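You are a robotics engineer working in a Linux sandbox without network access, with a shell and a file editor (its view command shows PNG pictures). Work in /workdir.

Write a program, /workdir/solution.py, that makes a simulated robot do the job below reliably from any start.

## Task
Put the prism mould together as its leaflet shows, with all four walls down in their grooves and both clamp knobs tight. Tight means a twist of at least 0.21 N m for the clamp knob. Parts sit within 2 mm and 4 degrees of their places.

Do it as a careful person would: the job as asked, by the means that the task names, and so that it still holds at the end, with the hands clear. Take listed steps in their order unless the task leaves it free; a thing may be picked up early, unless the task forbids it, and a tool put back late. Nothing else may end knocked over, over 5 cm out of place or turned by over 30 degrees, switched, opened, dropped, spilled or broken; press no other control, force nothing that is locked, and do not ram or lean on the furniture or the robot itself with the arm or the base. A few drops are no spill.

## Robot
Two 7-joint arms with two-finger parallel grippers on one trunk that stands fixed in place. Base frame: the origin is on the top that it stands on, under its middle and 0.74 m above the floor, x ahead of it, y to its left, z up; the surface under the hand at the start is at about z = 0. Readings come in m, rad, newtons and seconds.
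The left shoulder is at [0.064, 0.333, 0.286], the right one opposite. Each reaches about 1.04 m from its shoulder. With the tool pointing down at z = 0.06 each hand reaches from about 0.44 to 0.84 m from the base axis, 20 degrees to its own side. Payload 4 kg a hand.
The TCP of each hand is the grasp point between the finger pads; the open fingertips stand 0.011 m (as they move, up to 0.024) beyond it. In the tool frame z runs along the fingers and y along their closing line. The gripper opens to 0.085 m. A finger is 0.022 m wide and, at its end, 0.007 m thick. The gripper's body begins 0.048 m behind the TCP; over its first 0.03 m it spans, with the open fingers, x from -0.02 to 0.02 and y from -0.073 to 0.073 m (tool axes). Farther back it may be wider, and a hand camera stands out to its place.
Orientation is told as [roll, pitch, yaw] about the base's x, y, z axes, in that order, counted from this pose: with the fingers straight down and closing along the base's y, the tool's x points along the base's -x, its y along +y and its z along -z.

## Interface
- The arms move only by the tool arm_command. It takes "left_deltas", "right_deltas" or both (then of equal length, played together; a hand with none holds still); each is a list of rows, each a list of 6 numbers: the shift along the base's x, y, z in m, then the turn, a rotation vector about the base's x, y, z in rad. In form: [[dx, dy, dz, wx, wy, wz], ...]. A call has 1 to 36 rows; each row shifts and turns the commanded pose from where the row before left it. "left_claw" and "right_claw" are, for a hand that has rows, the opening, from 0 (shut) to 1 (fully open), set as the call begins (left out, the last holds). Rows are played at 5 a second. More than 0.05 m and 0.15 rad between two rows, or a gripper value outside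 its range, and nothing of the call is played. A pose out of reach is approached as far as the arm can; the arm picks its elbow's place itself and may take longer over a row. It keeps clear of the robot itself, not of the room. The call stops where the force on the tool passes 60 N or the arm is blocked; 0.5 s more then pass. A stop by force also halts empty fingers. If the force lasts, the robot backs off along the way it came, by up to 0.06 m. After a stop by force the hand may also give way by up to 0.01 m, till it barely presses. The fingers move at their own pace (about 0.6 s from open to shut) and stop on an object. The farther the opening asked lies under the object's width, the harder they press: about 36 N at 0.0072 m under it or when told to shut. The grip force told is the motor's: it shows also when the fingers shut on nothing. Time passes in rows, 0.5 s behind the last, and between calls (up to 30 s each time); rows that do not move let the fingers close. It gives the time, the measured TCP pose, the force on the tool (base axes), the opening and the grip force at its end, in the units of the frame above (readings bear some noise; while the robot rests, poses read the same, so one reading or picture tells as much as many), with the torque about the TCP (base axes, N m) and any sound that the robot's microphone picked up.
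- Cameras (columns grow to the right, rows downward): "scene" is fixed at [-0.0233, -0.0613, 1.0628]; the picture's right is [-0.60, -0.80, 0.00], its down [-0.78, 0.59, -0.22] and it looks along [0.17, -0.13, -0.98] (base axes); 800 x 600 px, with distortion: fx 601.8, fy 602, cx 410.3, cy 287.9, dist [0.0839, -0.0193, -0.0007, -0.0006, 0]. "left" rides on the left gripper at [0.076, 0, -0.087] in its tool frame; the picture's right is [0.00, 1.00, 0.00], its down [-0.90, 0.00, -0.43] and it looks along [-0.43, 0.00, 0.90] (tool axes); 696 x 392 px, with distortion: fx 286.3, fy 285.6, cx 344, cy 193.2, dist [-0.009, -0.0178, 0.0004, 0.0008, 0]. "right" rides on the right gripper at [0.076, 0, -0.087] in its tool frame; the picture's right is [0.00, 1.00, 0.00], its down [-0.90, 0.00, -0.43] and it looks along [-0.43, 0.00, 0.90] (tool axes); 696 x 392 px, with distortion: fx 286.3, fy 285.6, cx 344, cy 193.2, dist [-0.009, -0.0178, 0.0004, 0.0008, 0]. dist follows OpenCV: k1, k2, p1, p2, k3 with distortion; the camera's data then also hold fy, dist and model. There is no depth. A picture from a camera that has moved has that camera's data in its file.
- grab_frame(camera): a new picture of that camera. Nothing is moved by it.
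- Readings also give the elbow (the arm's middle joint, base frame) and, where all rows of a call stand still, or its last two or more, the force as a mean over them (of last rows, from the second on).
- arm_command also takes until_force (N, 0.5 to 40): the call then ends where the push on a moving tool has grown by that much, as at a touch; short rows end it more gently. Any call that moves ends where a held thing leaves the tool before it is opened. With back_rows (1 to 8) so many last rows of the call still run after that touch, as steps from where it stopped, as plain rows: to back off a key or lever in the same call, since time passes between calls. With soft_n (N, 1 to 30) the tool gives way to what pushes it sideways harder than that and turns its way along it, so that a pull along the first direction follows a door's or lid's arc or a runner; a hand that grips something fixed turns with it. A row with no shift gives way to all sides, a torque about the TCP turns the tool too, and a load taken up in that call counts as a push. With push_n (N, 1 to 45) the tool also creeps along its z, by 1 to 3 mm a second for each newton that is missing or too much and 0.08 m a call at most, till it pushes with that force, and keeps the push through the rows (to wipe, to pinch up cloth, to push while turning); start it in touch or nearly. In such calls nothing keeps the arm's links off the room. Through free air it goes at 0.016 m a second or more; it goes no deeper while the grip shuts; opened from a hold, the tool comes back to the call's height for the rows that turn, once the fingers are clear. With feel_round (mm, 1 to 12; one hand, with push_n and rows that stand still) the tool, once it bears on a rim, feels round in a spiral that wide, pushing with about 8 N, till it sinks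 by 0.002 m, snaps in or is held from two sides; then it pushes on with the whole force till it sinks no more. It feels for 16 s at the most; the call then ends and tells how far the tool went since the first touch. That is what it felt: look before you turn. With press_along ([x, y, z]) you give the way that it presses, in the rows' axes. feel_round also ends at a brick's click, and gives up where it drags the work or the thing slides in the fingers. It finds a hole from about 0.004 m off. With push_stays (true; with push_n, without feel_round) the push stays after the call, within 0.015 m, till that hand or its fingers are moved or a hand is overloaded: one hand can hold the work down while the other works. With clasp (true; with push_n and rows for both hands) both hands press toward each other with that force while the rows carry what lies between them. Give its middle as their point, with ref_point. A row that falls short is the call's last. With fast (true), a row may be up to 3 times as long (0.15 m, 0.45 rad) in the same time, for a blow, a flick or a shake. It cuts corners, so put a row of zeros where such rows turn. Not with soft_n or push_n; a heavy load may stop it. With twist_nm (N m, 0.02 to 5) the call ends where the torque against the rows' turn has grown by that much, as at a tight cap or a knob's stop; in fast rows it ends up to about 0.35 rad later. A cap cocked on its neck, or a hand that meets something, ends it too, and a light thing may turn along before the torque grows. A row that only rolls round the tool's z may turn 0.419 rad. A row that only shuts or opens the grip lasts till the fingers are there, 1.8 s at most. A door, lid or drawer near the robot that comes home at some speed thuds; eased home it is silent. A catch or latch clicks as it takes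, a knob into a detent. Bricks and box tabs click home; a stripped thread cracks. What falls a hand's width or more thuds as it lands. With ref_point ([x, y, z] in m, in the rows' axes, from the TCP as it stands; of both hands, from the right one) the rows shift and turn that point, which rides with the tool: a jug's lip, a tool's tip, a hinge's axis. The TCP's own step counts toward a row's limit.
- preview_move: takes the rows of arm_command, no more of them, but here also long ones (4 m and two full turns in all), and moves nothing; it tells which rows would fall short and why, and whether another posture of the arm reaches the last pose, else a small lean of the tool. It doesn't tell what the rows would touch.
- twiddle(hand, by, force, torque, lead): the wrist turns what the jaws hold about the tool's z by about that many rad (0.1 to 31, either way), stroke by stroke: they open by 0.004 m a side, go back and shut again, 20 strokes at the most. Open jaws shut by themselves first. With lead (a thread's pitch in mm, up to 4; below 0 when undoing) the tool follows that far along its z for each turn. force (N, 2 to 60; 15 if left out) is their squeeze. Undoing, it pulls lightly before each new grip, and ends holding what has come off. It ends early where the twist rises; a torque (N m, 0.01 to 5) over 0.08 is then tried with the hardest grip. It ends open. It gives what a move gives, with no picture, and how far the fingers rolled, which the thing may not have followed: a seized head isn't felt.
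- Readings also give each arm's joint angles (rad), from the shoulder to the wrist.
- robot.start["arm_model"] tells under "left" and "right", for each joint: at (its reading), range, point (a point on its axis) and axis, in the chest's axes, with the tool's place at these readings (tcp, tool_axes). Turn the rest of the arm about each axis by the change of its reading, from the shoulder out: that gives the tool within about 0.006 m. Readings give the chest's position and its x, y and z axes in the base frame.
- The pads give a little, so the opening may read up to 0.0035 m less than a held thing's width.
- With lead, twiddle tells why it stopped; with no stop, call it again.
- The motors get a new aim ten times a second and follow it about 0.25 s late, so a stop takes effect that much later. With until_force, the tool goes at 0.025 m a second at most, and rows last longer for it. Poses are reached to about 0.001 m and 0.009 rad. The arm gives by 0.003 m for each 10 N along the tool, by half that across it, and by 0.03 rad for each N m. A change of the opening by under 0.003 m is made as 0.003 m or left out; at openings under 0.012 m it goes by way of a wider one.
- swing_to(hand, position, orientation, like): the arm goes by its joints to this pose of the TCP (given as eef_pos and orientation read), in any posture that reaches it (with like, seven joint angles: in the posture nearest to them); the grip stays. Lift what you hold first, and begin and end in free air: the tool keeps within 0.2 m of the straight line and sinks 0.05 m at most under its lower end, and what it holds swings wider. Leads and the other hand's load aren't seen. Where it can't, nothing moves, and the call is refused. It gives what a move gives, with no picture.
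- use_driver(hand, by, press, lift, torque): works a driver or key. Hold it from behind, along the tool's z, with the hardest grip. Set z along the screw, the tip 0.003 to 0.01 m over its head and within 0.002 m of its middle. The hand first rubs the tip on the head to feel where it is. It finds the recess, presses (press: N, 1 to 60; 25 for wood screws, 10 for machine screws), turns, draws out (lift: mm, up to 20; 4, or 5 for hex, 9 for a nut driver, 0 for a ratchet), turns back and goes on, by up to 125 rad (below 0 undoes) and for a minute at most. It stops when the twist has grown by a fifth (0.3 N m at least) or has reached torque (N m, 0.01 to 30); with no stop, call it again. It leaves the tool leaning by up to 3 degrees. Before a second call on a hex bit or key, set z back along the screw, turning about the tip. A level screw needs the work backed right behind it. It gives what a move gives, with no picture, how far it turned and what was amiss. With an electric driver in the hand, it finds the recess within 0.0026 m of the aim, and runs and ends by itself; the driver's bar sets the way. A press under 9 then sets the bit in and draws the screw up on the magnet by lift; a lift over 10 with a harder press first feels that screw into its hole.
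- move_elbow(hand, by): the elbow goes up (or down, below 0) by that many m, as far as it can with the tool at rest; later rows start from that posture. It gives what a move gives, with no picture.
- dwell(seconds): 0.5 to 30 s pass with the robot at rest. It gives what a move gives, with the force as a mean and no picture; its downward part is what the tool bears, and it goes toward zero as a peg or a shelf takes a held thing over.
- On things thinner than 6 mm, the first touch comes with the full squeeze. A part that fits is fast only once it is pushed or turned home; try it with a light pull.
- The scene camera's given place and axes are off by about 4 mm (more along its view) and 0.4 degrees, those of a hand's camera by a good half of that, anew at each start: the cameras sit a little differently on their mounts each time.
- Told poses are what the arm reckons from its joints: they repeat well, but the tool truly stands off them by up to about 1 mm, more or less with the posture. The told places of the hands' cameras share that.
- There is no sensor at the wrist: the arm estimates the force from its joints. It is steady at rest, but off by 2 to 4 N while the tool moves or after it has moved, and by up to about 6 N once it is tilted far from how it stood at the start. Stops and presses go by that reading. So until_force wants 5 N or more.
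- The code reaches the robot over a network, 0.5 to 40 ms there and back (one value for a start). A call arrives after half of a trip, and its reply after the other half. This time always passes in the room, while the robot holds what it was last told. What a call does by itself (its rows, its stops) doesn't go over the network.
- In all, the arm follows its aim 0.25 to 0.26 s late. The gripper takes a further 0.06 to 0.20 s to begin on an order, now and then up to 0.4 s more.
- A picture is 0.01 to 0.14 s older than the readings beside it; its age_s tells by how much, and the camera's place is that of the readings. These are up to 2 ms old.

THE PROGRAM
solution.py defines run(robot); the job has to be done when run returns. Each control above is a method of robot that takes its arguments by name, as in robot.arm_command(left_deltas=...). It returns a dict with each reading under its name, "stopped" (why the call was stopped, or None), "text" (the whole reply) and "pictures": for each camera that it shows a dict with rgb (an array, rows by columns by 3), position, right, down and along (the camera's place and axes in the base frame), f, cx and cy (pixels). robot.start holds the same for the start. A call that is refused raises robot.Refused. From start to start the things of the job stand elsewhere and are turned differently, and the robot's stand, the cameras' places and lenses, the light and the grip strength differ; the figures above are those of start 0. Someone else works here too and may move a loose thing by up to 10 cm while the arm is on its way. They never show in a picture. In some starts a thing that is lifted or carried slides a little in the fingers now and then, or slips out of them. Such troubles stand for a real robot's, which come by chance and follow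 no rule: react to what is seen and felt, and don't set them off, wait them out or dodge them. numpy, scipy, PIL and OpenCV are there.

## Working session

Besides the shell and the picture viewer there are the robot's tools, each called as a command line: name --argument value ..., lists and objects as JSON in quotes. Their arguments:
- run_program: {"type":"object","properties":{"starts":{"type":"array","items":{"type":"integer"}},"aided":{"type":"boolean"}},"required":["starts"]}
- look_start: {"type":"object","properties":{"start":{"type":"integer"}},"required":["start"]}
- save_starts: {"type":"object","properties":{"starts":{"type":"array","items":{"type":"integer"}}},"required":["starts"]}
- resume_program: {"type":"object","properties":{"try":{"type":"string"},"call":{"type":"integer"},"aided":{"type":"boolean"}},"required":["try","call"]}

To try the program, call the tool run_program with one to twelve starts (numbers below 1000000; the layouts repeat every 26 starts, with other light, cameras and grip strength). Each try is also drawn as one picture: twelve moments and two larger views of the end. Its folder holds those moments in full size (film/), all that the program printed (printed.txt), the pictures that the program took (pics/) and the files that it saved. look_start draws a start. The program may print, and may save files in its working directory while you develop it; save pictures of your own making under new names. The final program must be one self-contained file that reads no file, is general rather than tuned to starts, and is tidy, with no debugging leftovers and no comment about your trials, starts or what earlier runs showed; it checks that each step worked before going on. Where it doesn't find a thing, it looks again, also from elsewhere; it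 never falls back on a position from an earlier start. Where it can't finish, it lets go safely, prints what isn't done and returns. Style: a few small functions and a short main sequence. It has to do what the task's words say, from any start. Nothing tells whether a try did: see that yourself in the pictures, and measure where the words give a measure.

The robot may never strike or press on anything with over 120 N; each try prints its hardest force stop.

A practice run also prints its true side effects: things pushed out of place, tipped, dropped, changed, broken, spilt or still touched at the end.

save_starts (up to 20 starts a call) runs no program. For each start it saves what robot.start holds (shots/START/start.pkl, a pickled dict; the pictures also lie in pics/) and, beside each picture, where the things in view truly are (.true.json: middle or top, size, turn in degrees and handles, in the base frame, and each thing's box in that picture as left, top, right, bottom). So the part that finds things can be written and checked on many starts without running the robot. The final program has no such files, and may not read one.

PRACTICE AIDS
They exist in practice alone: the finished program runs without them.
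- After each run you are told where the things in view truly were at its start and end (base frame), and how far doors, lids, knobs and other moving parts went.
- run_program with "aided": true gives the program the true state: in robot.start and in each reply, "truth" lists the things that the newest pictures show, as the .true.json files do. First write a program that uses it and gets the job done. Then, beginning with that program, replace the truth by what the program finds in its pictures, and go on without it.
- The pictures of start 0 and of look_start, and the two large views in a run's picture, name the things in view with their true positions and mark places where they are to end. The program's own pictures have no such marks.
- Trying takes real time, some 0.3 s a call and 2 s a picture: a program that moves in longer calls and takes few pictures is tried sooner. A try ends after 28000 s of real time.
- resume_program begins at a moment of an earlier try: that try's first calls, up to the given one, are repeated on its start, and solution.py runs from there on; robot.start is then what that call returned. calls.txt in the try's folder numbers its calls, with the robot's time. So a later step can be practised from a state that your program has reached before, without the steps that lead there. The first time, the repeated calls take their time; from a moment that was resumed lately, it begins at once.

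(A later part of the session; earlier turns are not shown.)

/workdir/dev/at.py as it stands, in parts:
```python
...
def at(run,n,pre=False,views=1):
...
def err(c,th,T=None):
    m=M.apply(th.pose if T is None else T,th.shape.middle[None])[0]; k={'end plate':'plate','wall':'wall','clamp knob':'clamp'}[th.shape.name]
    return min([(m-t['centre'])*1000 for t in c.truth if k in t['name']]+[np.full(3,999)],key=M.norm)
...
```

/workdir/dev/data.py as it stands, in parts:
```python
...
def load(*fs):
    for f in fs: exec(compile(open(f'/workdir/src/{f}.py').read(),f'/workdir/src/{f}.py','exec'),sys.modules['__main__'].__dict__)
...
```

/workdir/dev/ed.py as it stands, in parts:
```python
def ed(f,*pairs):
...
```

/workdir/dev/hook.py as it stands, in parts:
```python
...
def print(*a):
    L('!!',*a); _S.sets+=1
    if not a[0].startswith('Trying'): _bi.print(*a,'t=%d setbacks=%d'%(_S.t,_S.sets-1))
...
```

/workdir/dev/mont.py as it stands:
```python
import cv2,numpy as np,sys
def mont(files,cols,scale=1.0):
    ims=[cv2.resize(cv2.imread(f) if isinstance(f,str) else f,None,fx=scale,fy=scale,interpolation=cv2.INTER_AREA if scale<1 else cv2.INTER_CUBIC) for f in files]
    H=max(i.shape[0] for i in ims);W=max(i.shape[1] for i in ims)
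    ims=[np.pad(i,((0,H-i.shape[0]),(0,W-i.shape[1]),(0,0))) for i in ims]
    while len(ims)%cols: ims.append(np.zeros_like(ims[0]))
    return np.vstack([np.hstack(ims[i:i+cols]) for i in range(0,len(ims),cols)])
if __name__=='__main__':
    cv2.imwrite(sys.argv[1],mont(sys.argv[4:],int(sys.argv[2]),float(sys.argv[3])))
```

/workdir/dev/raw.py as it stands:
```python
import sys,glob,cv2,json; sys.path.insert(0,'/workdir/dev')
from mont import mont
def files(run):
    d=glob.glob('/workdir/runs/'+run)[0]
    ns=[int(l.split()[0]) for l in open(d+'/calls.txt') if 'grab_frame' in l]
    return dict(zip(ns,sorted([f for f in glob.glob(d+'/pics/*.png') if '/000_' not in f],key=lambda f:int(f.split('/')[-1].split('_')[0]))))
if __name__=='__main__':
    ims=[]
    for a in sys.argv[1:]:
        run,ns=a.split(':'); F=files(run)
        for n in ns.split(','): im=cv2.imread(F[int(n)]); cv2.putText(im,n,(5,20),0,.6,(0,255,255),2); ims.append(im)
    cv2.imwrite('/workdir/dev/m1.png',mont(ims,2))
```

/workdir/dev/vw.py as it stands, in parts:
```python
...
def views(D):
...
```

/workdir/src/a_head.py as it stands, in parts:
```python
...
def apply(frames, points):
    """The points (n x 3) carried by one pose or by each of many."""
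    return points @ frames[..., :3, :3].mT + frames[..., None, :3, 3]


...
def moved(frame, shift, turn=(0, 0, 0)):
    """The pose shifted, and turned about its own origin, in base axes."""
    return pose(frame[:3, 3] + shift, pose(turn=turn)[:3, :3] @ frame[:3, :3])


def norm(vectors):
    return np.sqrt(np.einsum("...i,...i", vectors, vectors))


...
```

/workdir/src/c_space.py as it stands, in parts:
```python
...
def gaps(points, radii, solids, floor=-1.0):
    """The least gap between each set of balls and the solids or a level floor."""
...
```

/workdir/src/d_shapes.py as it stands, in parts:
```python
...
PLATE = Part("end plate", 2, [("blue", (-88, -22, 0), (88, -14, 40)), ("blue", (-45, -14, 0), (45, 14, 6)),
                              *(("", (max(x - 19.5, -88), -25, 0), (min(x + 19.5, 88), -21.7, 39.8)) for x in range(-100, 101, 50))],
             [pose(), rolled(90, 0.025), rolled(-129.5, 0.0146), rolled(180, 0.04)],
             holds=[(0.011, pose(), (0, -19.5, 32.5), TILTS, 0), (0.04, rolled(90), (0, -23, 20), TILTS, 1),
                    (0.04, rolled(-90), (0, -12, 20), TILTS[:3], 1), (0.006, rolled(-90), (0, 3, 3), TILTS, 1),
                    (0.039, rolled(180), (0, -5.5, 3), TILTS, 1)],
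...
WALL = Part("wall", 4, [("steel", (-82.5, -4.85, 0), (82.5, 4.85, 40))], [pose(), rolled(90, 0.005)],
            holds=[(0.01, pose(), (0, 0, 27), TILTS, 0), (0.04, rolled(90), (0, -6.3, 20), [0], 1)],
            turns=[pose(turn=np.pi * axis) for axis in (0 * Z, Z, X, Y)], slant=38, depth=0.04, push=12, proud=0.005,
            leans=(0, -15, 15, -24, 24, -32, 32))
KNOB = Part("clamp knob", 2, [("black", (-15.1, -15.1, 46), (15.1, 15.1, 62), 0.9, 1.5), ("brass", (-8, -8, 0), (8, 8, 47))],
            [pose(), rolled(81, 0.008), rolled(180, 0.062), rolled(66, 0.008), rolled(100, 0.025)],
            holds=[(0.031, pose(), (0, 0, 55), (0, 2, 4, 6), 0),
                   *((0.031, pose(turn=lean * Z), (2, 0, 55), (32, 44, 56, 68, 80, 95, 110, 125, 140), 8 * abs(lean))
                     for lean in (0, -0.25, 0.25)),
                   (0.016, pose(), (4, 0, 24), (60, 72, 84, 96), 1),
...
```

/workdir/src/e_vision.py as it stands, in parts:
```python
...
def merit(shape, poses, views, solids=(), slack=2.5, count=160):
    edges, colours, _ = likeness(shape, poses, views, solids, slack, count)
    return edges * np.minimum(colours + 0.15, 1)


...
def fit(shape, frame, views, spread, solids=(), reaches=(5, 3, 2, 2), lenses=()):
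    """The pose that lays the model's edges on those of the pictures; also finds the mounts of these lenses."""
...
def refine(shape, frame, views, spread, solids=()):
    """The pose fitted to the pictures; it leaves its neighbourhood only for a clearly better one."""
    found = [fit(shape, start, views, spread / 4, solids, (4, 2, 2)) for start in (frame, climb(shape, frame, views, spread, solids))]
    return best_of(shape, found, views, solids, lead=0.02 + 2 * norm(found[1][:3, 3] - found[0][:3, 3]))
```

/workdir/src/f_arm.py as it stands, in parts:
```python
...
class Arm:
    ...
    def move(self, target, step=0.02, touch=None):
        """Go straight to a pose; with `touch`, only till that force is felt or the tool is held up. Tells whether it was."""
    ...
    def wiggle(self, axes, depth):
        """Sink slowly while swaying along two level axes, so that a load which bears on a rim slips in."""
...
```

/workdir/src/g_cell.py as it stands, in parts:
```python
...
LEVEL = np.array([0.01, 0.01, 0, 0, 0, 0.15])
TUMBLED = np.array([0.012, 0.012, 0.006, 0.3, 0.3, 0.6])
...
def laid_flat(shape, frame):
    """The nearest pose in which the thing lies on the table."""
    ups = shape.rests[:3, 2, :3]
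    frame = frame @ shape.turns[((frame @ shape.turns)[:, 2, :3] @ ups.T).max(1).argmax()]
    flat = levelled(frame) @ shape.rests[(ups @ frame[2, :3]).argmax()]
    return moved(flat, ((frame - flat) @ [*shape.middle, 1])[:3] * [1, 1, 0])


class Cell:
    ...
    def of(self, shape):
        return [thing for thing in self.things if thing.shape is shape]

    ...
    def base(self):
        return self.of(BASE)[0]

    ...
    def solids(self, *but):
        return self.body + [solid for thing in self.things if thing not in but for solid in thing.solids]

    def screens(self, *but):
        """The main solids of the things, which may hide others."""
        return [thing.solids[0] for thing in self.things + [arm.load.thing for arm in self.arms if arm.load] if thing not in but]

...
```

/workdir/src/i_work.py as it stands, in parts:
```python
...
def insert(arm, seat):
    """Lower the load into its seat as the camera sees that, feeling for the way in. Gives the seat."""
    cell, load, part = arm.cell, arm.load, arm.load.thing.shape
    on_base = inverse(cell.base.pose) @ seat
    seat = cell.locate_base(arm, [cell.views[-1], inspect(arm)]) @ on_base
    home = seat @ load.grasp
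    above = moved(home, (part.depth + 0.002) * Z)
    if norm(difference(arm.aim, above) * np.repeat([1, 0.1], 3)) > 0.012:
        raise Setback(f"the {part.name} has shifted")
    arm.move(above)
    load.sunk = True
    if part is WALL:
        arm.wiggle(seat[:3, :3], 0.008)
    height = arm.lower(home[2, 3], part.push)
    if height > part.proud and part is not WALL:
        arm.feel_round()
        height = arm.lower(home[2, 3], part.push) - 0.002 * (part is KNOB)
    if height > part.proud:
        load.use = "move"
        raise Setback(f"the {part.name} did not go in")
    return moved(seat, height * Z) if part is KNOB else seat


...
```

```bash
cd /workdir; cat dev/hook.py; cat dev/build.sh; cat dev/ed.py; cat dev/t38.py; cat dev/t40.py; cat dev/at.py; cat dev/sb dev/lg; ls; ls tries 2>/dev/null | tail -15
```

```text
# ======== dev hook
import pickle as _pk, time as _tm, traceback as _tb, builtins as _bi
np.set_printoptions(precision=2,suppress=True,linewidth=200)
class _S: log=None; t=0; truth=None; n=0; cell=None; sets=0
def L(*a): _bi.print('%3d %5.0f'%(_S.n,_S.t),*a,file=_S.log,flush=True)
def print(*a):
    L('!!',*a); _S.sets+=1
    if not a[0].startswith('Trying'): _bi.print(*a,'t=%d setbacks=%d'%(_S.t,_S.sets-1))
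class _Rec:
    def __init__(s,robot):
        s.r,s.start,s.Refused=robot,robot.start,robot.Refused; s.f=open('rec.pkl' if type(robot).__name__!='Fake' else '/dev/null','wb'); _pk.dump(dict(robot.start,pictures={c:dict(p,rgb=None) for c,p in robot.start['pictures'].items()}),s.f)
    def __getattr__(s,name):
        def call(**k):
            try: r=getattr(s.r,name)(**k)
            except s.Refused as e: _pk.dump((name,k,str(e)),s.f); raise
            _S.n+=1; _S.t=r.get('time',_S.t)
            if name=='grab_frame': _S.truth=r.get('truth')
            _pk.dump((name,k,dict(r,pictures={c:dict(p,rgb=None) for c,p in r['pictures'].items()} if name=='grab_frame' else {})),s.f); s.f.flush()
            if name=='twiddle': L('  twiddle',r.get('fingers rolled'),r['stopped'],np.array(r[k['hand']+'_eef_pos'])*1000,r[k['hand']+'_orientation'])
            elif r.get('stopped') and 'as much as' not in r['stopped'] or 'reach' in r['text'] or 'heard' in r['text']: L('  ',name,[l[:200] for l in r['text'].split('\n') if not l.startswith(('left_','right_','chest','time'))])
            return r
        return call
_N={'end plate':'grooved end plate','wall':'mould wall','clamp knob':'clamp knob','base':'prism mould base','leaflet':'prism mould leaflet','peg block':'knob peg block','mortar prism':'mortar prism'}
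def _err(th,T=None):
    T=th.pose if T is None else T; m=apply(T,th.shape.middle[None])[0]; c=[t for t in _S.truth or [] if t['name']==_N[th.shape.name]]
    own='%s at %s yaw %.1f tilt %.1f'%(th.shape.name,(m*1000).round(1),np.degrees(np.arctan2(T[1,0],T[0,0])),np.degrees(np.arccos(min(1,abs(T[2,2])))))
    if not c: return own
    t=min(c,key=lambda t:norm(m-t['centre'])); return own+' | err %s yaw %s tilt %s'%(((m-t['centre'])*1000).round(1),t.get('yaw'),t.get('tilt'))
def _wrap(owner,name,after=None,before=None):
    f=owner[name] if isinstance(owner,dict) else getattr(owner,name)
    def g(*a,**k):
        b=before(*a,**k) if before else None
        r=f(*a,**k)
        if after: after(r,b,*a,**k)
        return r
    owner.__setitem__(name,g) if isinstance(owner,dict) else setattr(owner,name,g)
_G=globals()
_wrap(Cell,'__init__',lambda r,b,c,*a:setattr(_S,'cell',c))
_wrap(Cell,'detect',lambda r,b,c,*a:[L(' detect',[s.name for s in a[0]][:2],len(c.views),'cpu %.1f'%(_tm.process_time()-b[1]))]+[L('  found %s %.2f'%(t.shape.name,t.score),t.middle*1000,t.pose[2,:3]) for t in c.things if t not in b[0]],lambda c,*a:(list(c.things),_tm.process_time()))
_wrap(Cell,'calibrate',lambda r,b,c,a:L('calibrated',a.name,a.lens.mount_error*1000,_err(c.of(BASE)[0])))
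_wrap(Cell,'confirm',lambda r,b,c,t,a:L('  confirm %.2f'%t.score,_err(t)))
_wrap(Cell,'locate_base',lambda r,b,c,a,v:L('  base %.2f'%merit(BASE,r[None],v,c.screens(c.base))[0],_err(c.base,r)))
_wrap(Arm,'feel_round',lambda r,b,a:L('  feel',difference(b,a.tool)*1000),lambda a:a.tool)
_wrap(_G,'take',lambda r,b,a,*x:L('  width',a.read('width'),a.read('grip_force')),lambda a,t,n,q:L('take',a.name,t.shape.name,t.middle*1000,'grasp',n,'tilt %.0f'%np.degrees(np.arccos(min(1,-a.chain.forward(q)[2][0,2,2]))),q))
_wrap(_G,'inspect',lambda r,b,a:L('  inspect',difference(inverse(b),inverse(a.load.grasp))*1000,a.read('width'),_err(a.load.thing)),lambda a:a.load.grasp)
_wrap(_G,'insert',lambda r,b,a,s:L('  inserted',difference(r@a.load.grasp,a.tool)*1000,a.read('contact_force')))
_wrap(_G,'let_go',None,lambda a,p,*x:L('  let go',p[:3,3]*1000,difference(p@a.load.grasp,a.tool)*1000))
_wrap(Arm,'move',lambda r,b,a,t,*x,**k:r and L('  touch',difference(t,a.tool)*1000,a.read('contact_force')))
def _dump():
    c=_S.cell
    if c is None or not hasattr(c,'floor'): return
    T=lambda t:(t.shape.name,{k:v for k,v in t.__dict__.items() if k!='shape'})
    if not hasattr(_S,'sf'): _S.sf=open(getattr(_S,'dir','.')+'/state.pkl','wb')
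    _pk.dump(dict(n=_S.n,things=[T(t) for t in c.things],views=[getattr(v,'n',0) for v in c.views],last_seen=c.last_seen,maps=np.float16([c.seen,c.bare,c.floor]) if getattr(_S,'snapped',1) else None,
      arms=[dict(aim=a.aim,opening=a.opening,mount=a.lens.mount_error,tc=a.lens.table_colours,load=a.load and (T(a.load.thing),{k:v for k,v in a.load.__dict__.items() if k!='thing'})) for a in c.arms]),_S.sf); _S.sf.flush(); _S.snapped=0
_wrap(Cell,'snap',lambda r,*a,**k:(setattr(r,'n',_S.n),setattr(_S,'snapped',1)))
_ga=_Rec.__getattr__
_Rec.__getattr__=lambda s,n:(_dump(),_ga(s,n))[1]
_run=run
def run(robot):
    _S.log=_S.log or open('log.txt','w')
    try: _run(_Rec(robot))
    except Exception: L(_tb.format_exc()); _bi.print(_tb.format_exc()[-300:])
    L('cpu',_tm.process_time())
cd /workdir; cat src/*.py > solution.py; [ "$1" = final ] || cat dev/hook.py >> solution.py; python3 -c "import solution" && wc -l solution.py
def ed(f,*pairs):
    f='/workdir/'+(f if '/' in f else 'src/%s.py'%f); s=open(f).read()
    for a,b in zip(pairs[::2],pairs[1::2]):
        if isinstance(a,tuple):
            i=s.index(a[0]); j=s.index(a[1],i+1) if a[1] else len(s); s=s[:i]+b+s[j:]
        else:
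            assert a in s,(f,a); s=s.replace(a,b)
    open(f,'w').write(s)
"replay of confirms with the present code"
from at import *
import os
NM={'end plate':'plate','wall':'wall','clamp knob':'clamp'}; N=0
for d in sorted(glob.glob('/workdir/runs/0[123]*')):
    run=os.path.basename(d)
    if run[:3] not in sys.argv[1:] or not os.path.exists(d+'/state.pkl') or not os.path.exists(d+'/rec.pkl'): continue
    calls,ref,S,F=data(run)
    for l in open(d+'/log.txt'):
        w=l.split()
        if not w or not w[0].isdigit(): continue
        n=int(w[0])
        if w[2]=='take': at0=np.array(l.split('[')[1].split(']')[0].split(),float)/1000
        if 'let go' in l: at0=None
        if (w[2]=='confirm' or 'not where it was' in l) and at0 is not None:
            c=at(run,n,pre=True,views=0); th=min(c.things,key=lambda t:norm(t.middle-at0))
            if not (th.tumbled or th.shape.rounded): continue
            c=at(run,n,pre=True,views=5); th=min(c.things,key=lambda t:norm(t.middle-at0)); c.snap=lambda a:c.views[-1]; N+=1
            try: c.confirm(th,c.arm); r=''
            except Setback: r='LOST'
            t=min([t for t in c.truth if NM[th.shape.name] in t['name']],key=lambda t:norm(th.middle-t['centre']),default=None)
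            if t is None: continue
            e=(th.middle-t['centre'])*1000; tt=t.get('tilt',0); dt=min(tt,180-tt)-np.degrees(np.arccos(min(1,abs(th.pose[2,2]))))
            old=np.array(l.split('err [')[1].split(']')[0].split(),float) if 'err [' in l else np.zeros(3)
            if norm(e)>2.8 or abs(dt)>2.5 or r or norm(old)>2.8: print(run,n,th.shape.name[:5],len(c.views),'%.2f'%th.score,'err',e.round(1),'tilt %.1f of %d'%(dt,tt),r,'old',old,flush=True)
print(N)
from at import *
c=at('026_start156',67,views=16); ph=c.of(PLATE)[1]; c.things.remove(ph)
T=[T for k,T in TRUTH[0] if k=='plate'][1]; th=c.settle(Thing(PLATE,T),c.views); print(th.middle,th.score)
for t in th,ph:
  print(np.ravel(likeness(PLATE,t.pose[None],c.views,c.screens())))
  for v in c.views:
    e=np.ravel(likeness(PLATE,t.pose[None],[v],c.screens()))
    if e[2]>.003:
        sp=PLATE.spots[(PLATE.spots[:,3:6]@t.pose[2,:3])>.4,:3]; col=v.lens.read(v.colour,v.lens.pixels(apply(inverse(v.pose)@t.pose,sp)))-np.median(v.lens.table_colours,0)
        print(v.n,e,np.percentile(col,[10,50,90],axis=0).T.ravel())
print([(t.middle.round(2),round(t.score,2)) for t in c.candidates(PLATE,False)])
"at(run,n): the Cell (current src) as it was after call n and its computing (pre=True: before the computing)"
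from data import *
import __main__ as M, functools, re
from raw import files
from mont import mont
load(*[f.split('/')[-1][:-3] for f in sorted(glob.glob('/workdir/src/*.py'))])
np.set_printoptions(precision=2,suppress=True,linewidth=170)
def _all(f):
    f=open(f,'rb'); o=[]
    while True:
        try: o.append(pickle.load(f))
        except Exception: return o
@functools.lru_cache(8)
def data(run):
    d=glob.glob('/workdir/runs/'+run)[0]; R=_all(d+'/rec.pkl'); st=R[0]
    for c,p in st['pictures'].items(): p['rgb']=cv2.imread(f'{d}/pics/000_{c}.png')[...,::-1].copy()
    calls=[('start',{},st)]; ref={}
    for x in R[1:]:
        if isinstance(x[2],str): ref.setdefault(len(calls)-1,[]).append(x)
        else: calls.append(x)
    S={}; m=None
    for s in _all(d+'/state.pkl'):
        m=s['maps']=m if s['maps'] is None else s['maps']; S.setdefault(s['n'],s)
    return calls,ref,S,files(run)
class C0: pass
def _thing(t):
    th=M.Thing(next(s for s in M.SHAPES if s.name==t[0]),None); th.__dict__.update(t[1]); return th
def at(run,n,pre=False,views=1):
    calls,ref,S,F=data(run); s=S[n-1 if pre else n]; r=C0(); r.start=calls[0][2]
    sn=M.Cell.snap; M.Cell.snap=lambda *a:None; c=M.Cell(r); M.Cell.snap=sn
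    c.things=[_thing(t) for t in s['things']]; c.last_seen=s['last_seen']
    for a,x in zip(c.arms,s['arms']):
        a.aim,a.opening,a.lens.mount_error,a.lens.table_colours=x['aim'],x['opening'],x['mount'],list(x['tc'])
        if x['load']: a.load=M.Load.__new__(M.Load); a.load.__dict__.update(x['load'][1],thing=_thing(x['load'][0]))
    last=lambda k:next(x[2] for x in calls[k::-1] if x[0]!='grab_frame')
    ns=[k for k in s['views']+([n] if pre and n in F else []) if k] or [max(k for k in F if k<=n)]
    for k in ns[-views:] if views else []:
        c.reply=last(k); h=calls[k][1]['camera']; p=dict(calls[k][2]['pictures'][h],rgb=cv2.imread(F[k])[...,::-1].copy()); c.arm=c.arms[M.HANDS.index(h)]
        c.snap(c.arm,dict(pictures={h:p})).n=k; c.truth=calls[k][2].get('truth')
    c.reply=last(n); c.seen,c.bare,c.floor=np.float64(s['maps'])
    return c
def err(c,th,T=None):
    m=M.apply(th.pose if T is None else T,th.shape.middle[None])[0]; k={'end plate':'plate','wall':'wall','clamp knob':'clamp'}[th.shape.name]
    return min([(m-t['centre'])*1000 for t in c.truth if k in t['name']]+[np.full(3,999)],key=M.norm)
def draw(c,v=None,k=1,items=None,gain=140):
    v=v or c.views[-1]; im=np.clip((np.maximum(v.light[...,::-1],0)**(1/2.2))*gain,0,255).astype(np.uint8); im[~v.free]=im[~v.free]*.85+[35,0,0]
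    im=cv2.resize(im,None,fx=k,fy=k,interpolation=cv2.INTER_CUBIC)
    for sh,T,col in items or [(t.shape,t.pose,(0,0,255)) for t in c.things]+[(a.load.thing.shape,a.load.thing.pose,(0,255,0)) for a in c.arms if a.load]:
        L=M.inverse(v.pose)@T; P,_,ok=sh.outline(M.inverse(L)[:3,3]); u=((v.lens.pixels(M.apply(L,P[ok]))+.5)*k).astype(int); u=u[(u>=0).all(1)&(u<im.shape[1::-1]).all(1)]
        im[u[:,1],u[:,0]]=col
    cv2.putText(im,str(v.n),(5,20),0,.6,(0,255,255),2); return im
if __name__=='__main__':
    ims=[]; k=1
    for a in sys.argv[1:]:
        if ':' not in a: k=float(a); continue
        run,ns=a.split(':'); ims+=[draw(at(run,int(n)),k=k) for n in ns.split(',')]
    cv2.imwrite('/workdir/dev/m1.png',mont(ims,max(1,int(2.05/k))))
#!/bin/bash
for d in /workdir/runs/$1_start${2:-*}; do echo "== ${d##*/}"; grep -E '!!|Error' $d/log.txt | sed 's/  */ /g;s/!! //;s/Trying again: //;s/; the commanded.*//;s/the //g' | awk '{n=$1;$1="";$2="";if($0==p){c++}else{if(p)printf "%s%s%s |",pn,substr(p,2,90),(c>1?" x" c:"");p=$0;pn=n;c=1}}END{print pn substr(p,2,50)}'; done
#!/bin/bash
awk -v a=$2 -v b=$3 '$1>=a && $1<=b' /workdir/runs/$1/log.txt | grep -v "${4:-found}" | sed 's/  */ /g;s/\[ /[/g' | cut -c1-200
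dev
keep
pics
runs
shots
solution.py
src
start0
```

```bash
cd /workdir/dev; ./sb 026
```

```text
== 026_start156
95 no end plate can be reached. x16 |100 Not done: right end plate, wall 1, wall 2, wall 3
== 026_start157
206 left arm was stopped: stopped in row 4 (left hand): held thing left tool |442 The mould is assembled and both knobs are tight.
== 026_start159
108 right arm did not get there: stopped (right hand): held thing left tool |145 right arm did not get there: it took another posture. |299 clamp knob lies otherwise than was thought. x8 |442 no clamp knob can be reached. x9 |447 Not done: right knob.
== 026_start160
413 The mould is assembled and both knobs are tight.
== 026_start162
397 The mould is assembled and both knobs are tight.
== 026_start163
162 wall did not go in. |172 left arm was stopped: stopped in row 4 (left hand): held thing left tool |433 The mould is assembled and both knobs are tight.
== 026_start166
311 clamp knob is not where it was. |466 The mould is assembled and both knobs are tight.
== 026_start167
143 left arm did not get there: stopped (left hand): held thing left tool |400 The mould is assembled and both knobs are tight.
== 026_start168
394 The mould is assembled and both knobs are tight.
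== 026_start169
147 right arm was stopped: stopped in row 2 (right hand): held thing left tool |156 no free way for right arm. x4 |341 clamp knob lies otherwise than was thought. x2 |483 The mould is assembled and both knobs are tight.
== 026_start171
384 The mould is assembled and both knobs are tight.
== 026_start172
204 left arm was stopped: stopped in row 5 (left hand): held thing left tool |283 wall did not go in. x8 |600 Not done: wall 4, left knob, right knob.
```

```bash
cd /workdir/dev; ./lg 026_start172 0 420 | grep -E "inserted|touch|!!|let go|take" | cut -c1-150
```

```text
 71 139 take right end plate [228.35 7.33 20. ] grasp 1 tilt 12 [1.23 0.67 -0. 1.91 0.25 0.71 0.69]
 97 199 touch [-0.24 0.26 11.97 -1.96 3.7 4.67] [0.4 -1.2 -4.8]
 97 199 inserted [-0.24 0.26 -0.03 -1.96 3.7 4.67] [0.4 -1.2 -4.8]
 97 199 let go [417.26 268.08 10. ] [-0.24 0.26 -0.03 -1.96 3.7 4.67]
101 205 take left end plate [176.34 -65.13 20. ] grasp 0 tilt 12 [1.17 0.72 0. 1.79 -0.14 0.82 -0.39]
128 250 touch [-0.08 0.18 12.05 -1.26 1.14 -2.82] [-2.1 0.4 -3.3]
128 250 inserted [-0.08 0.18 0.05 -1.26 1.14 -2.82] [-2.1 0.4 -3.3]
128 250 let go [268.58 120.18 10. ] [-0.08 0.18 0.05 -1.26 1.14 -2.82]
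132 256 take left wall [442.52 339.32 20. ] grasp 0 tilt 12 [0.06 0.71 0. 1.86 0.13 0.77 0.36]
158 308 touch [-0.71 -0.96 12.04 -0.24 -1.34 -2.99] [-0.7 -0.8 -0.5]
158 308 inserted [-0.71 -0.96 0.04 -0.24 -1.34 -2.99] [-0.7 -0.8 -0.5]
158 308 let go [395.83 141.47 10. ] [-0.71 -0.96 0.04 -0.24 -1.34 -2.99]
162 314 take left wall [608.67 308.11 20. ] grasp 1 tilt 12 [0.15 0.91 0. 1.35 0.23 0.98 0.99]
188 368 touch [-0.1 -0.22 12.17 2.59 1.23 -2.62] [0.1 -0.9 -1.1]
188 368 inserted [-0.1 -0.22 0.17 2.59 1.23 -2.62] [0.1 -0.9 -1.1]
188 368 let go [360.36 176.79 10. ] [-0.1 -0.22 0.17 2.59 1.23 -2.62]
192 374 take left wall [442.5 472.41 20. ] grasp 0 tilt 12 [-0.52 0.68 0. 1.94 -0.36 0.61 -1. ]
204 392 !! Trying again: the left arm was stopped: stopped in row 5 (left hand): the held thing left the tool; the commanded pose is now the measured 
209 396 take left wall [211.92 409.62 20. ] grasp 160 tilt 25 [-0.74 0.62 0. 2.35 -0.23 0.61 -0.09]
235 448 touch [0.13 -0.54 12.51 0.19 -3.06 2.93] [-2.5 0.6 0.7]
235 448 inserted [0.13 -0.54 0.51 0.19 -3.06 2.93] [-2.5 0.6 0.7]
235 448 let go [325.09 211.99 10. ] [0.13 -0.54 0.51 0.19 -3.06 2.93]
239 454 take left wall [422.36 467.69 5. ] grasp 317 tilt 0 [-0.42 0.66 0. 2.05 -0. 0.44 -1.4 ]
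283 540 touch [0.33 -0.4 40.7 -6.87 6.62 0.92] [-0.3 -1. 0.8]
283 540 !! Trying again: the wall did not go in.
295 565 touch [0.34 0.47 13.74 3.21 -5.12 0.28] [0.4 -1.7 0.9]
295 565 let go [-19.58 180.52 0. ] [-0.09 -0.05 1.74 3.21 -5.12 0.01]
296 567 take right wall [-19.58 180.52 20. ] grasp 1 tilt 12 [1.14 0.95 -0.77 1.64 0.6 0.75 -2.28]
325 626 touch [0.28 0.03 43.88 3.6 -4.98 -2.76] [0.5 0.3 -1.6]
325 626 !! Trying again: the wall did not go in.
338 651 touch [0.19 0.01 14.08 5.85 3.91 3.75] [-0.1 -0.7 -3.5]
338 651 let go [400.09 -319.9 0. ] [0.07 -0.1 2.08 5.84 3.92 0.01]
339 652 take right wall [400.09 -319.9 20. ] grasp 1 tilt 12 [-0.17 0.6 -0. 2.15 -0.42 0.5 -0.85]
369 712 touch [0.41 -0.17 42.98 -6.07 2.79 3.6 ] [0.2 -0.5 -3.2]
369 712 !! Trying again: the wall did not go in.
381 736 touch [0.04 0.28 13.92 0.55 -3.8 -4.08] [-0.9 -0.6 -1.7]
381 736 let go [340.1 -319.71 0. ] [-0.07 -0.01 1.92 0.54 -3.8 -0. ]
382 737 take left wall [340.1 -319.71 20. ] grasp 81 tilt 12 [1.08 1.14 0. 0.82 -0.21 1.08 1.13]
414 810 touch [0.47 0.36 43.23 -3.27 3.52 -0.55] [-0.3 -0.4 -3.9]
414 810 !! Trying again: the wall did not go in.
```

```bash
cd /workdir; sed -n 270,290p runs/026_start172/calls.txt | cut -c1-160
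```

```text
270 508.5 s dwell
271 508.5 s grab_frame
272 512.6 s swing_to
273 515.6 s swing_to
274 516.6 s dwell
275 516.6 s grab_frame
276 517.5 s arm_command
277 521.0 s arm_command
278 522.0 s dwell
279 522.0 s grab_frame
280 523.0 s arm_command
281 530.7 s arm_command
282 538.4 s arm_command
283 540.5 s arm_command
284 543.0 s arm_command
285 546.8 s arm_command
286 548.4 s swing_to
287 549.4 s dwell
288 549.4 s grab_frame
289 553.7 s swing_to
290 556.9 s swing_to
```

```bash
cd /workdir/dev; export OMP_NUM_THREADS=1; cat > /tmp/e.py <<'EOF'
from ed import ed
ed('i_work',
'''        arm.wiggle(seat[:3, :3], 0.008)
''','''        arm.wiggle(seat[:3, :3] * [min(0.85 + 0.15 * load.thing.attempts, 1.75), 1, 1], 0.008)
''',
'''    return moved(seat, height * Z) if part is KNOB else seat
''','''    spread_plates(arm, seat)
    return moved(seat, height * Z) if part is KNOB else seat


def spread_plates(arm, seat):
    """Leave the next wall room: push a seated plate out against its pins, or both plates with a seated inner wall."""
    part, home = arm.load.thing.shape, arm.aim
    inner = part is WALL and norm((seat - arm.cell.base.pose)[:2, 3]) < 0.03
    for way in [X, -X, 0 * X] if inner else [Y] * (part is PLATE):
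        arm.move(moved(home, 0.0035 * seat[:3, :3] @ way), 0.0007, 10)
''')
EOF
python3 /tmp/e.py 2>&1 || (cd /workdir/dev && PYTHONPATH=. python3 /tmp/e.py); ./lg 026_start159 280 445 | grep -E "confirm|!!|take|let go|inspect" | cut -c1-190
```

```text
Traceback (most recent call last):
  File "/tmp/e.py", line 1, in <module>
    from ed import ed
ModuleNotFoundError: No module named 'ed'
280 549 inspect [-0.04 -0.02 -1.16 0.16 0.9 0.84] 0.0099 wall at [290.1 247.2 79.8] yaw 44.8 tilt 0.3 | err [-0.9 0.2 0.8] yaw -135.0 tilt 0
284 570 let go [290.11 247.75 10. ] [0.44 0.34 0.98 -0.87 2.04 -2.53]
288 576 take right clamp knob [113.07 -137.17 19.41] grasp 47 tilt 23 [0.95 0.61 -0. 2.27 -0.28 0.65 2.67]
294 586 confirm 0.75 clamp knob at [114. -137.4 20.3] yaw -124.6 tilt 67.1 | err [1. -0.4 0.3] yaw -164.0 tilt 66
299 594 confirm 0.63 clamp knob at [115.8 -137.8 12.8] yaw 104.1 tilt 80.9 | err [2.8 -0.8 -7.2] yaw -164.0 tilt 66
299 594 !! Trying again: the clamp knob lies otherwise than was thought.
300 600 take left clamp knob [185.52 -219.37 12.85] grasp 62 tilt 21 [1.2 0.81 0. 1.73 -0.67 0.43 -1.74]
308 620 confirm 0.77 clamp knob at [185.8 -219. 12.8] yaw 154.4 tilt 81.0 | err [-0.2 -0. 0.8] yaw -46.0 tilt 81
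312 627 confirm 0.78 clamp knob at [185.8 -218.9 12.8] yaw 154.4 tilt 81.0 | err [-0.2 0.1 0.8] yaw -46.0 tilt 81
318 636 inspect [-1.35 0.02 0.73 0.02 -42.88 0.4 ] 0.0156 clamp knob at [185.9 -219.5 98.3] yaw -114.8 tilt 83.5 | err [-0.1 0.5 -0.7] yaw -37.0 tilt 86
322 644 inspect [-0.03 -0.05 -0.01 0.01 -0.01 0.03] 0.0156 clamp knob at [599.8 419.9 119.1] yaw -100.3 tilt 0.3 | err [-0.2 0.9 0.1] yaw -79.0 tilt 2
325 651 let go [599.8 420.38 0. ] [0. -0. 0.45 -2.99 -1.88 0. ]
326 652 take left clamp knob [599.8 420.38 31. ] grasp 0 tilt 0 [-0.17 0.81 0. 1.45 -0. 0.88 -2.01]
334 666 confirm 0.73 clamp knob at [599.4 418.8 31. ] yaw -56.7 tilt 0.0 | err [0.4 -0.2 0. ] yaw -79.0 tilt 0
338 673 confirm 0.69 clamp knob at [599.5 419. 31. ] yaw -56.6 tilt 0.0 | err [0.5 0. 0. ] yaw -79.0 tilt 0
344 682 inspect [-0.16 0.03 -0.04 -0.37 0.21 -0. ] 0.0296 clamp knob at [599.4 419.4 117.6] yaw -56.5 tilt 0.1 | err [0.4 0.4 -0.4] yaw -79.0 tilt 0
347 688 inspect [-0.13 -0.07 0. -0.06 -0.21 -0. ] 0.0296 clamp knob at [442.9 283.9 140.7] yaw -135.2 tilt 0.2 | err [-0.1 -0.1 -0.3] yaw -158.0 tilt 0
352 694 inspect [-0.05 -0.02 0.01 -0.15 -0.07 -0. ] 0.0296 clamp knob at [417.5 268.5 66. ] yaw -135.2 tilt 0.2 | err [0.5 0.5 -0. ] yaw -158.0 tilt 0
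354 697 let go [417.53 268.38 23.63] [-0.1 0.26 0. -1.86 1.06 -0.42]
365 891 take left clamp knob [115.75 -137.82 12.85] grasp 71 tilt 11 [1.57 0.73 0. 1.85 0.36 0.54 -0.56]
371 902 confirm 0.70 clamp knob at [114.7 -134.1 12.8] yaw 112.0 tilt 81.0 | err [1.7 2.9 -7.2] yaw -164.0 tilt 66
375 909 confirm 0.76 clamp knob at [113.4 -137.1 20.2] yaw 118.7 tilt 66.4 | err [0.4 -0.1 0.2] yaw -164.0 tilt 66
375 909 !! Trying again: the clamp knob lies otherwise than was thought.
376 914 take right clamp knob [113.43 -137.14 20.16] grasp 45 tilt 34 [0.28 0.92 -0.79 2.14 0.35 0.84 2.09]
383 932 confirm 0.84 clamp knob at [113.4 -137.3 20.4] yaw 148.5 tilt 66.4 | err [0.4 -0.3 0.4] yaw -164.0 tilt 66
388 939 confirm 0.52 clamp knob at [114.4 -137.4 12.8] yaw 105.6 tilt 81.0 | err [1.4 -0.4 -7.2] yaw -164.0 tilt 66
388 939 !! Trying again: the clamp knob lies otherwise than was thought.
389 944 take left clamp knob [114.39 -137.42 12.85] grasp 62 tilt 21 [1.22 0.8 0. 1.76 -0.57 0.72 -1.04]
396 960 confirm 0.41 clamp knob at [103. -140.6 12.8] yaw 110.9 tilt 80.9 | err [-10. -3.6 -7.2] yaw -164.0 tilt 66
396 960 !! Trying again: the clamp knob lies otherwise than was thought.
396 960 take right clamp knob [102.96 -140.55 12.85] grasp 71 tilt 19 [1.07 0.82 -0.88 2.41 1.08 0.88 2.09]
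404 980 confirm 0.69 clamp knob at [114.3 -135.5 12.8] yaw 107.2 tilt 82.4 | err [1.3 1.5 -7.2] yaw -164.0 tilt 66
408 986 confirm 0.77 clamp knob at [113.3 -137.5 20.1] yaw 105.0 tilt 66.5 | err [0.3 -0.5 0.1] yaw -164.0 tilt 66
408 986 !! Trying again: the clamp knob lies otherwise than was thought.
409 992 take left clamp knob [113.27 -137.46 20.11] grasp 9 tilt 35 [1.02 0.84 0. 1.77 -0.81 0.87 2.52]
417 1015 confirm 0.73 clamp knob at [113.2 -137.2 20.4] yaw -178.4 tilt 66.0 | err [0.2 -0.2 0.4] yaw -164.0 tilt 66
422 1022 confirm 0.80 clamp knob at [113.4 -137.2 20. ] yaw -118.8 tilt 66.6 | err [0.4 -0.2 0. ] yaw -164.0 tilt 66
422 1022 !! Trying again: the clamp knob lies otherwise than was thought.
423 1028 take right clamp knob [113.37 -137.18 20.03] grasp 29 tilt 23 [0.17 0.81 -0.88 2.36 0.56 0.55 2.02]
430 1044 confirm 0.82 clamp knob at [113.5 -137.3 21.3] yaw -120.2 tilt 66.5 | err [0.5 -0.3 1.3] yaw -164.0 tilt 66
435 1052 confirm 0.64 clamp knob at [113. -135.9 12.8] yaw 108.7 tilt 81.0 | err [-0. 1.1 -7.2] yaw -164.0 tilt 66
435 1052 !! Trying again: the clamp knob lies otherwise than was thought.
436 1056 take right clamp knob [113. -135.94 12.85] grasp 62 tilt 21 [0.97 0.62 -0. 2.42 -0.51 0.46 -0.15]
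442 1070 confirm 0.62 clamp knob at [107.8 -139. 12. ] yaw 147.0 tilt 68.0 | err [-5.2 -2. -8. ] yaw -164.0 tilt 66
442 1070 !! Trying again: the clamp knob lies otherwise than was thought.
442 1070 !! Trying again: no clamp knob can be reached.
442 1070 !! Trying again: no clamp knob can be reached.
442 1070 !! Trying again: no clamp knob can be reached.
442 1070 !! Trying again: no clamp knob can be reached.
442 1070 !! Trying again: no clamp knob can be reached.
442 1070 !! Trying again: no clamp knob can be reached.
442 1070 !! Trying again: no clamp knob can be reached.
442 1070 !! Trying again: no clamp knob can be reached.
442 1070 !! Trying again: no clamp knob can be reached.
```

```bash
cd /workdir/dev; export OMP_NUM_THREADS=1; cat > t41.py <<'EOF'
from at import *
run='026_start159'
for n in 294,299,371,375,383,388,396,404,435,442:
    c=at(run,n,pre=True,views=5); th=min(c.of(KNOB),key=lambda t:norm(t.middle-[.113,-.137,.02])); v=c.views[-1]; scr=c.screens(th); sol=c.solids(th)
    T0=th.pose; out=[]
    for nm,T in ('prev',T0),('fit',fit(KNOB,T0,[v],TUMBLED/4,scr,(4,2,2))),('ref',refine(KNOB,T0,[v],TUMBLED,scr)),('lying',laid_flat(KNOB,T0)),('flat',refine(KNOB,laid_flat(KNOB,T0),[v],LEVEL,scr)):
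        P=apply(T,KNOB.edges[:,0])
        out.append('%s %.2f e%.0f z%.0f g%.0f'%(nm,merit(KNOB,T[None],[v],scr)[0],norm(err(c,th,T)),P[:,2].min()*1000,1000*gaps(P,0,sol)))
    print(n,len(c.views),' | '.join(out))
EOF
python3 t41.py; python3 at.py 026_start159:299,388,371,442; cat ../src/c_space.py | sed -n 1,60p
```

```text
294 2 prev 0.64 e1 z-0 g0 | fit 0.71 e1 z1 g0 | ref 0.71 e1 z1 g0 | lying 0.37 e7 z0 g0 | flat 0.48 e7 z0 g0
299 3 prev 0.56 e1 z1 g0 | fit 0.66 e1 z1 g1 | ref 0.66 e1 z1 g1 | lying 0.30 e7 z0 g0 | flat 0.56 e7 z0 g0
371 1 prev 0.38 e8 z0 g0 | fit 0.50 e7 z1 g0 | ref 0.77 e2 z-2 g0 | lying 0.36 e8 z0 g0 | flat 0.69 e7 z-1 g0
375 2 prev 0.26 e8 z0 g0 | fit 0.40 e7 z1 g0 | ref 0.65 e10 z-4 g0 | lying 0.32 e8 z0 g0 | flat 0.60 e9 z0 g0
383 3 prev 0.68 e0 z1 g0 | fit 0.64 e1 z1 g1 | ref 0.74 e1 z1 g1 | lying 0.50 e7 z0 g0 | flat 0.60 e8 z-0 g0
388 4 prev 0.60 e1 z1 g1 | fit 0.58 e1 z2 g1 | ref 0.58 e1 z2 g1 | lying 0.19 e7 z0 g0 | flat 0.51 e7 z-1 g0
396 5 prev 0.28 e7 z0 g0 | fit 0.28 e7 z-0 g0 | ref 0.68 e3 z-2 g0 | lying 0.22 e7 z0 g0 | flat 0.24 e7 z0 g0
404 5 prev 0.13 e13 z-0 g0 | fit 0.17 e12 z-0 g0 | ref 0.71 e5 z2 g0 | lying 0.12 e13 z0 g0 | flat 0.57 e7 z-0 g0
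435 5 prev 0.47 e1 z2 g1 | fit 0.60 e1 z1 g1 | ref 0.72 e4 z-1 g0 | lying 0.41 e7 z0 g0 | flat 0.64 e7 z-1 g0
442 5 prev 0.20 e7 z0 g0 | fit 0.27 e7 z-1 g0 | ref 0.65 e9 z-6 g0 | lying 0.20 e7 z0 g0 | flat 0.31 e7 z-0 g0


# ---------------------------------------------------------------- free space

def box(frame, low, high, radius=0.0):
    """A solid: a box grown by a radius, as rows of [axes, offset, half size, radius]."""
    low, high = np.array(low, float), np.array(high, float)
    return np.c_[inverse(frame @ pose((low + high) / 2))[:3], (high - low) / 2, [radius] * 3]


def rod(start, end, radius):
    span = np.subtract(end, start) + 1e-6
    return box(pose(start, unit(unit(span) + Z) * np.pi), 0 * Z, norm(span) * Z, radius)


def gaps(points, radii, solids, floor=-1.0):
    """The least gap between each set of balls and the solids or a level floor."""
    solids, gap = np.array(solids, np.float32), points[..., 2] - floor
    flat = points.reshape(-1, 3).astype(np.float32).T
    for solid in solids:
        outside = np.maximum(np.abs(solid[:, :3] @ flat + solid[:, 3:4]) - solid[:, 4:5], 0)
        gap = np.minimum(gap, (norm(outside.T) - solid[0, 5]).reshape(gap.shape))
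    return (gap - radii).min(-1)


def screened(eyes, points, solids):
    """Whether a solid stands between the eye and each point."""
    eyes, points = np.broadcast_arrays(eyes, points)
    shape, hit = points.shape[:-1], np.zeros(points.size // 3, bool)
    sight, points = (np.ascontiguousarray(part.reshape(-1, 3).T, np.float32) for part in (eyes - points, points))
    for solid in np.array(solids, np.float32):
        rate = 1 / (solid[:, :3] @ sight + 1e-12)
        middle, half = -rate * (solid[:, :3] @ points + solid[:, 3:4]), np.abs(rate) * (solid[:, 4:5] + solid[:, 5:] - 1e-4)
        hit |= np.maximum((middle - half).max(0), 0) < np.minimum((middle + half).min(0), 1)
    return hit.reshape(shape)


MAST = [rod((0, 0, -0.05), (0, 0, 0.03), 0.054), rod((0, 0, 0.03), (0, 0, 0.085), 0.04),
        box(pose(), (-0.08, -0.028, 0.088), (0.073, 0.028, 0.122)),
        box(pose(), (-0.105, -0.025, 0.099), (-0.055, 0.025, 0.111), 0.012),
        rod((0, 0, 0.11), (-0.165, 0, 0.8), 0.022), rod((-0.15, -0.05, 0.87), (-0.15, 0.05, 0.87), 0.1)]


JOINT_REACH = np.array([0.8, 0.8, 0.5, 0.5, 0.3, 0.3, 0.1])


def fingertip(opening):
    """How far the fingertips stand beyond the TCP."""
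    return 0.024 - 0.013 * (max(opening, 0) / OPEN) ** 2.4


def hand_balls(opening):
    """Balls (x, y, z, radius) in the tool frame that cover the fingers, the gripper and its camera."""
    tip, jaw = fingertip(opening), opening / 2
    side = [(x, jaw + 0.0035, tip - back, 0.004) for x in (-0.0075, 0, 0.0075) for back in (0.0035, 0.011, 0.019)]
    side += [(0, jaw + 0.006, tip - 0.031, 0.011), (0, jaw + 0.013, tip - 0.047, 0.016),
             (0, jaw + 0.017, tip - 0.06, 0.017), (0, jaw / 2 + 0.035, -0.056, 0.019), (0, 0.054, -0.077, 0.021),
             (0, jaw / 2 + 0.012, -0.058, 0.02), (0.083, 0.012, -0.103, 0.028), (0.055, 0.024, -0.155, 0.028)]
    middle = [(0, 0, -0.09, 0.042), (0, 0, -0.12, 0.046), (0, 0, -0.155, 0.046), (0, 0, -0.19, 0.044),
              (0, 0, -0.23, 0.044), (0, 0, -0.27, 0.054), (-0.042, 0, -0.098, 0.025), (0.05, 0, -0.12, 0.026)]
```

View /workdir/dev/m1.png

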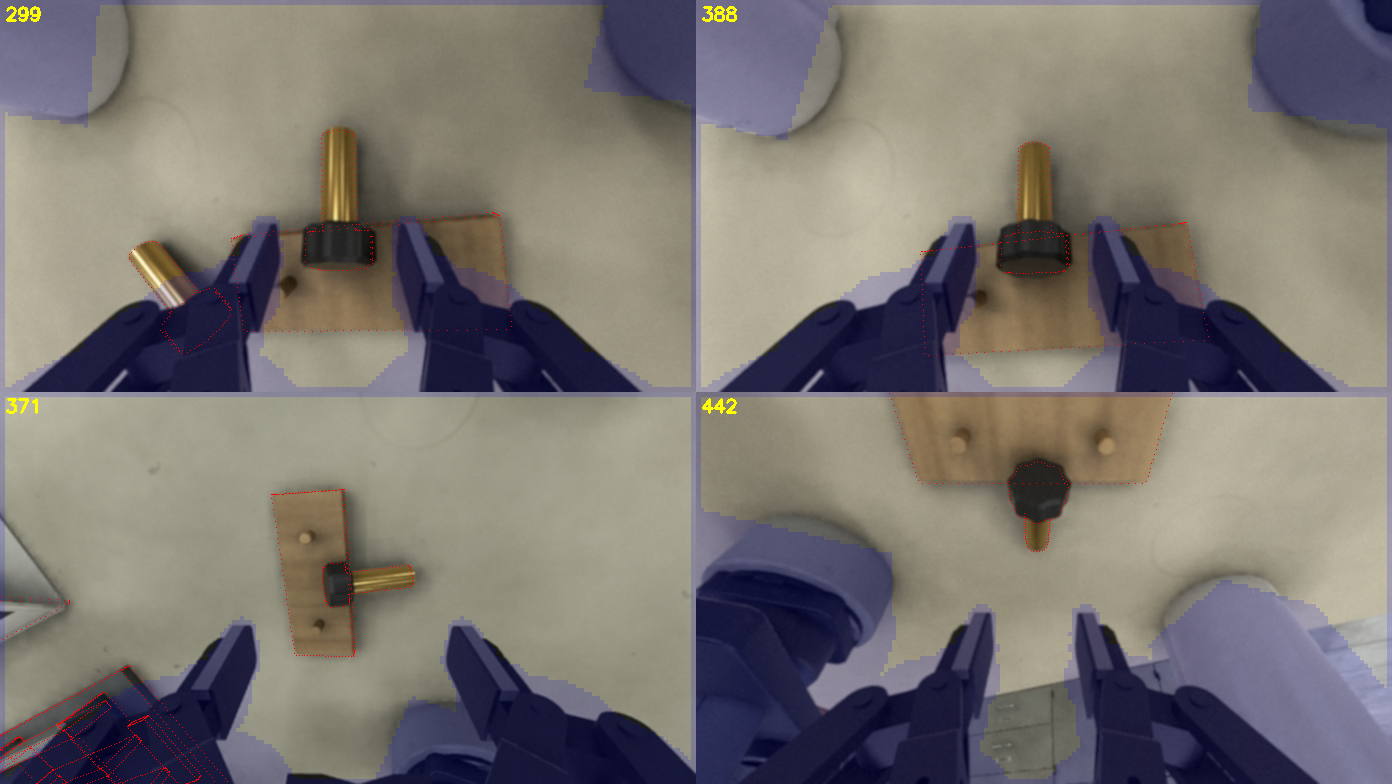

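```bash
cd /workdir/runs; grep -h " width " 02[3-6]_*/log.txt | awk '$4>0.025 && $4<0.036 {printf "%.4f\n",$4}' | sort | uniq -c | tr '\n' ';'; echo; grep -h "lies otherwise" 02[3-6]_*/log.txt | wc -l; grep -c "lies otherwise" 02[3-6]_*/log.txt | grep -v ":0"
```

```text
     11 0.0295;     40 0.0296;     25 0.0297;      1 0.0299;      1 0.0300;      1 0.0303;      1 0.0307;      2 0.0309;      3 0.0312;      1 0.0313;      1 0.0315;      1 0.0316;      1 0.0317;
16
025_start135/log.txt:2
025_start138/log.txt:1
025_start139/log.txt:2
025_start154/log.txt:1
026_start159/log.txt:8
026_start169/log.txt:2
```

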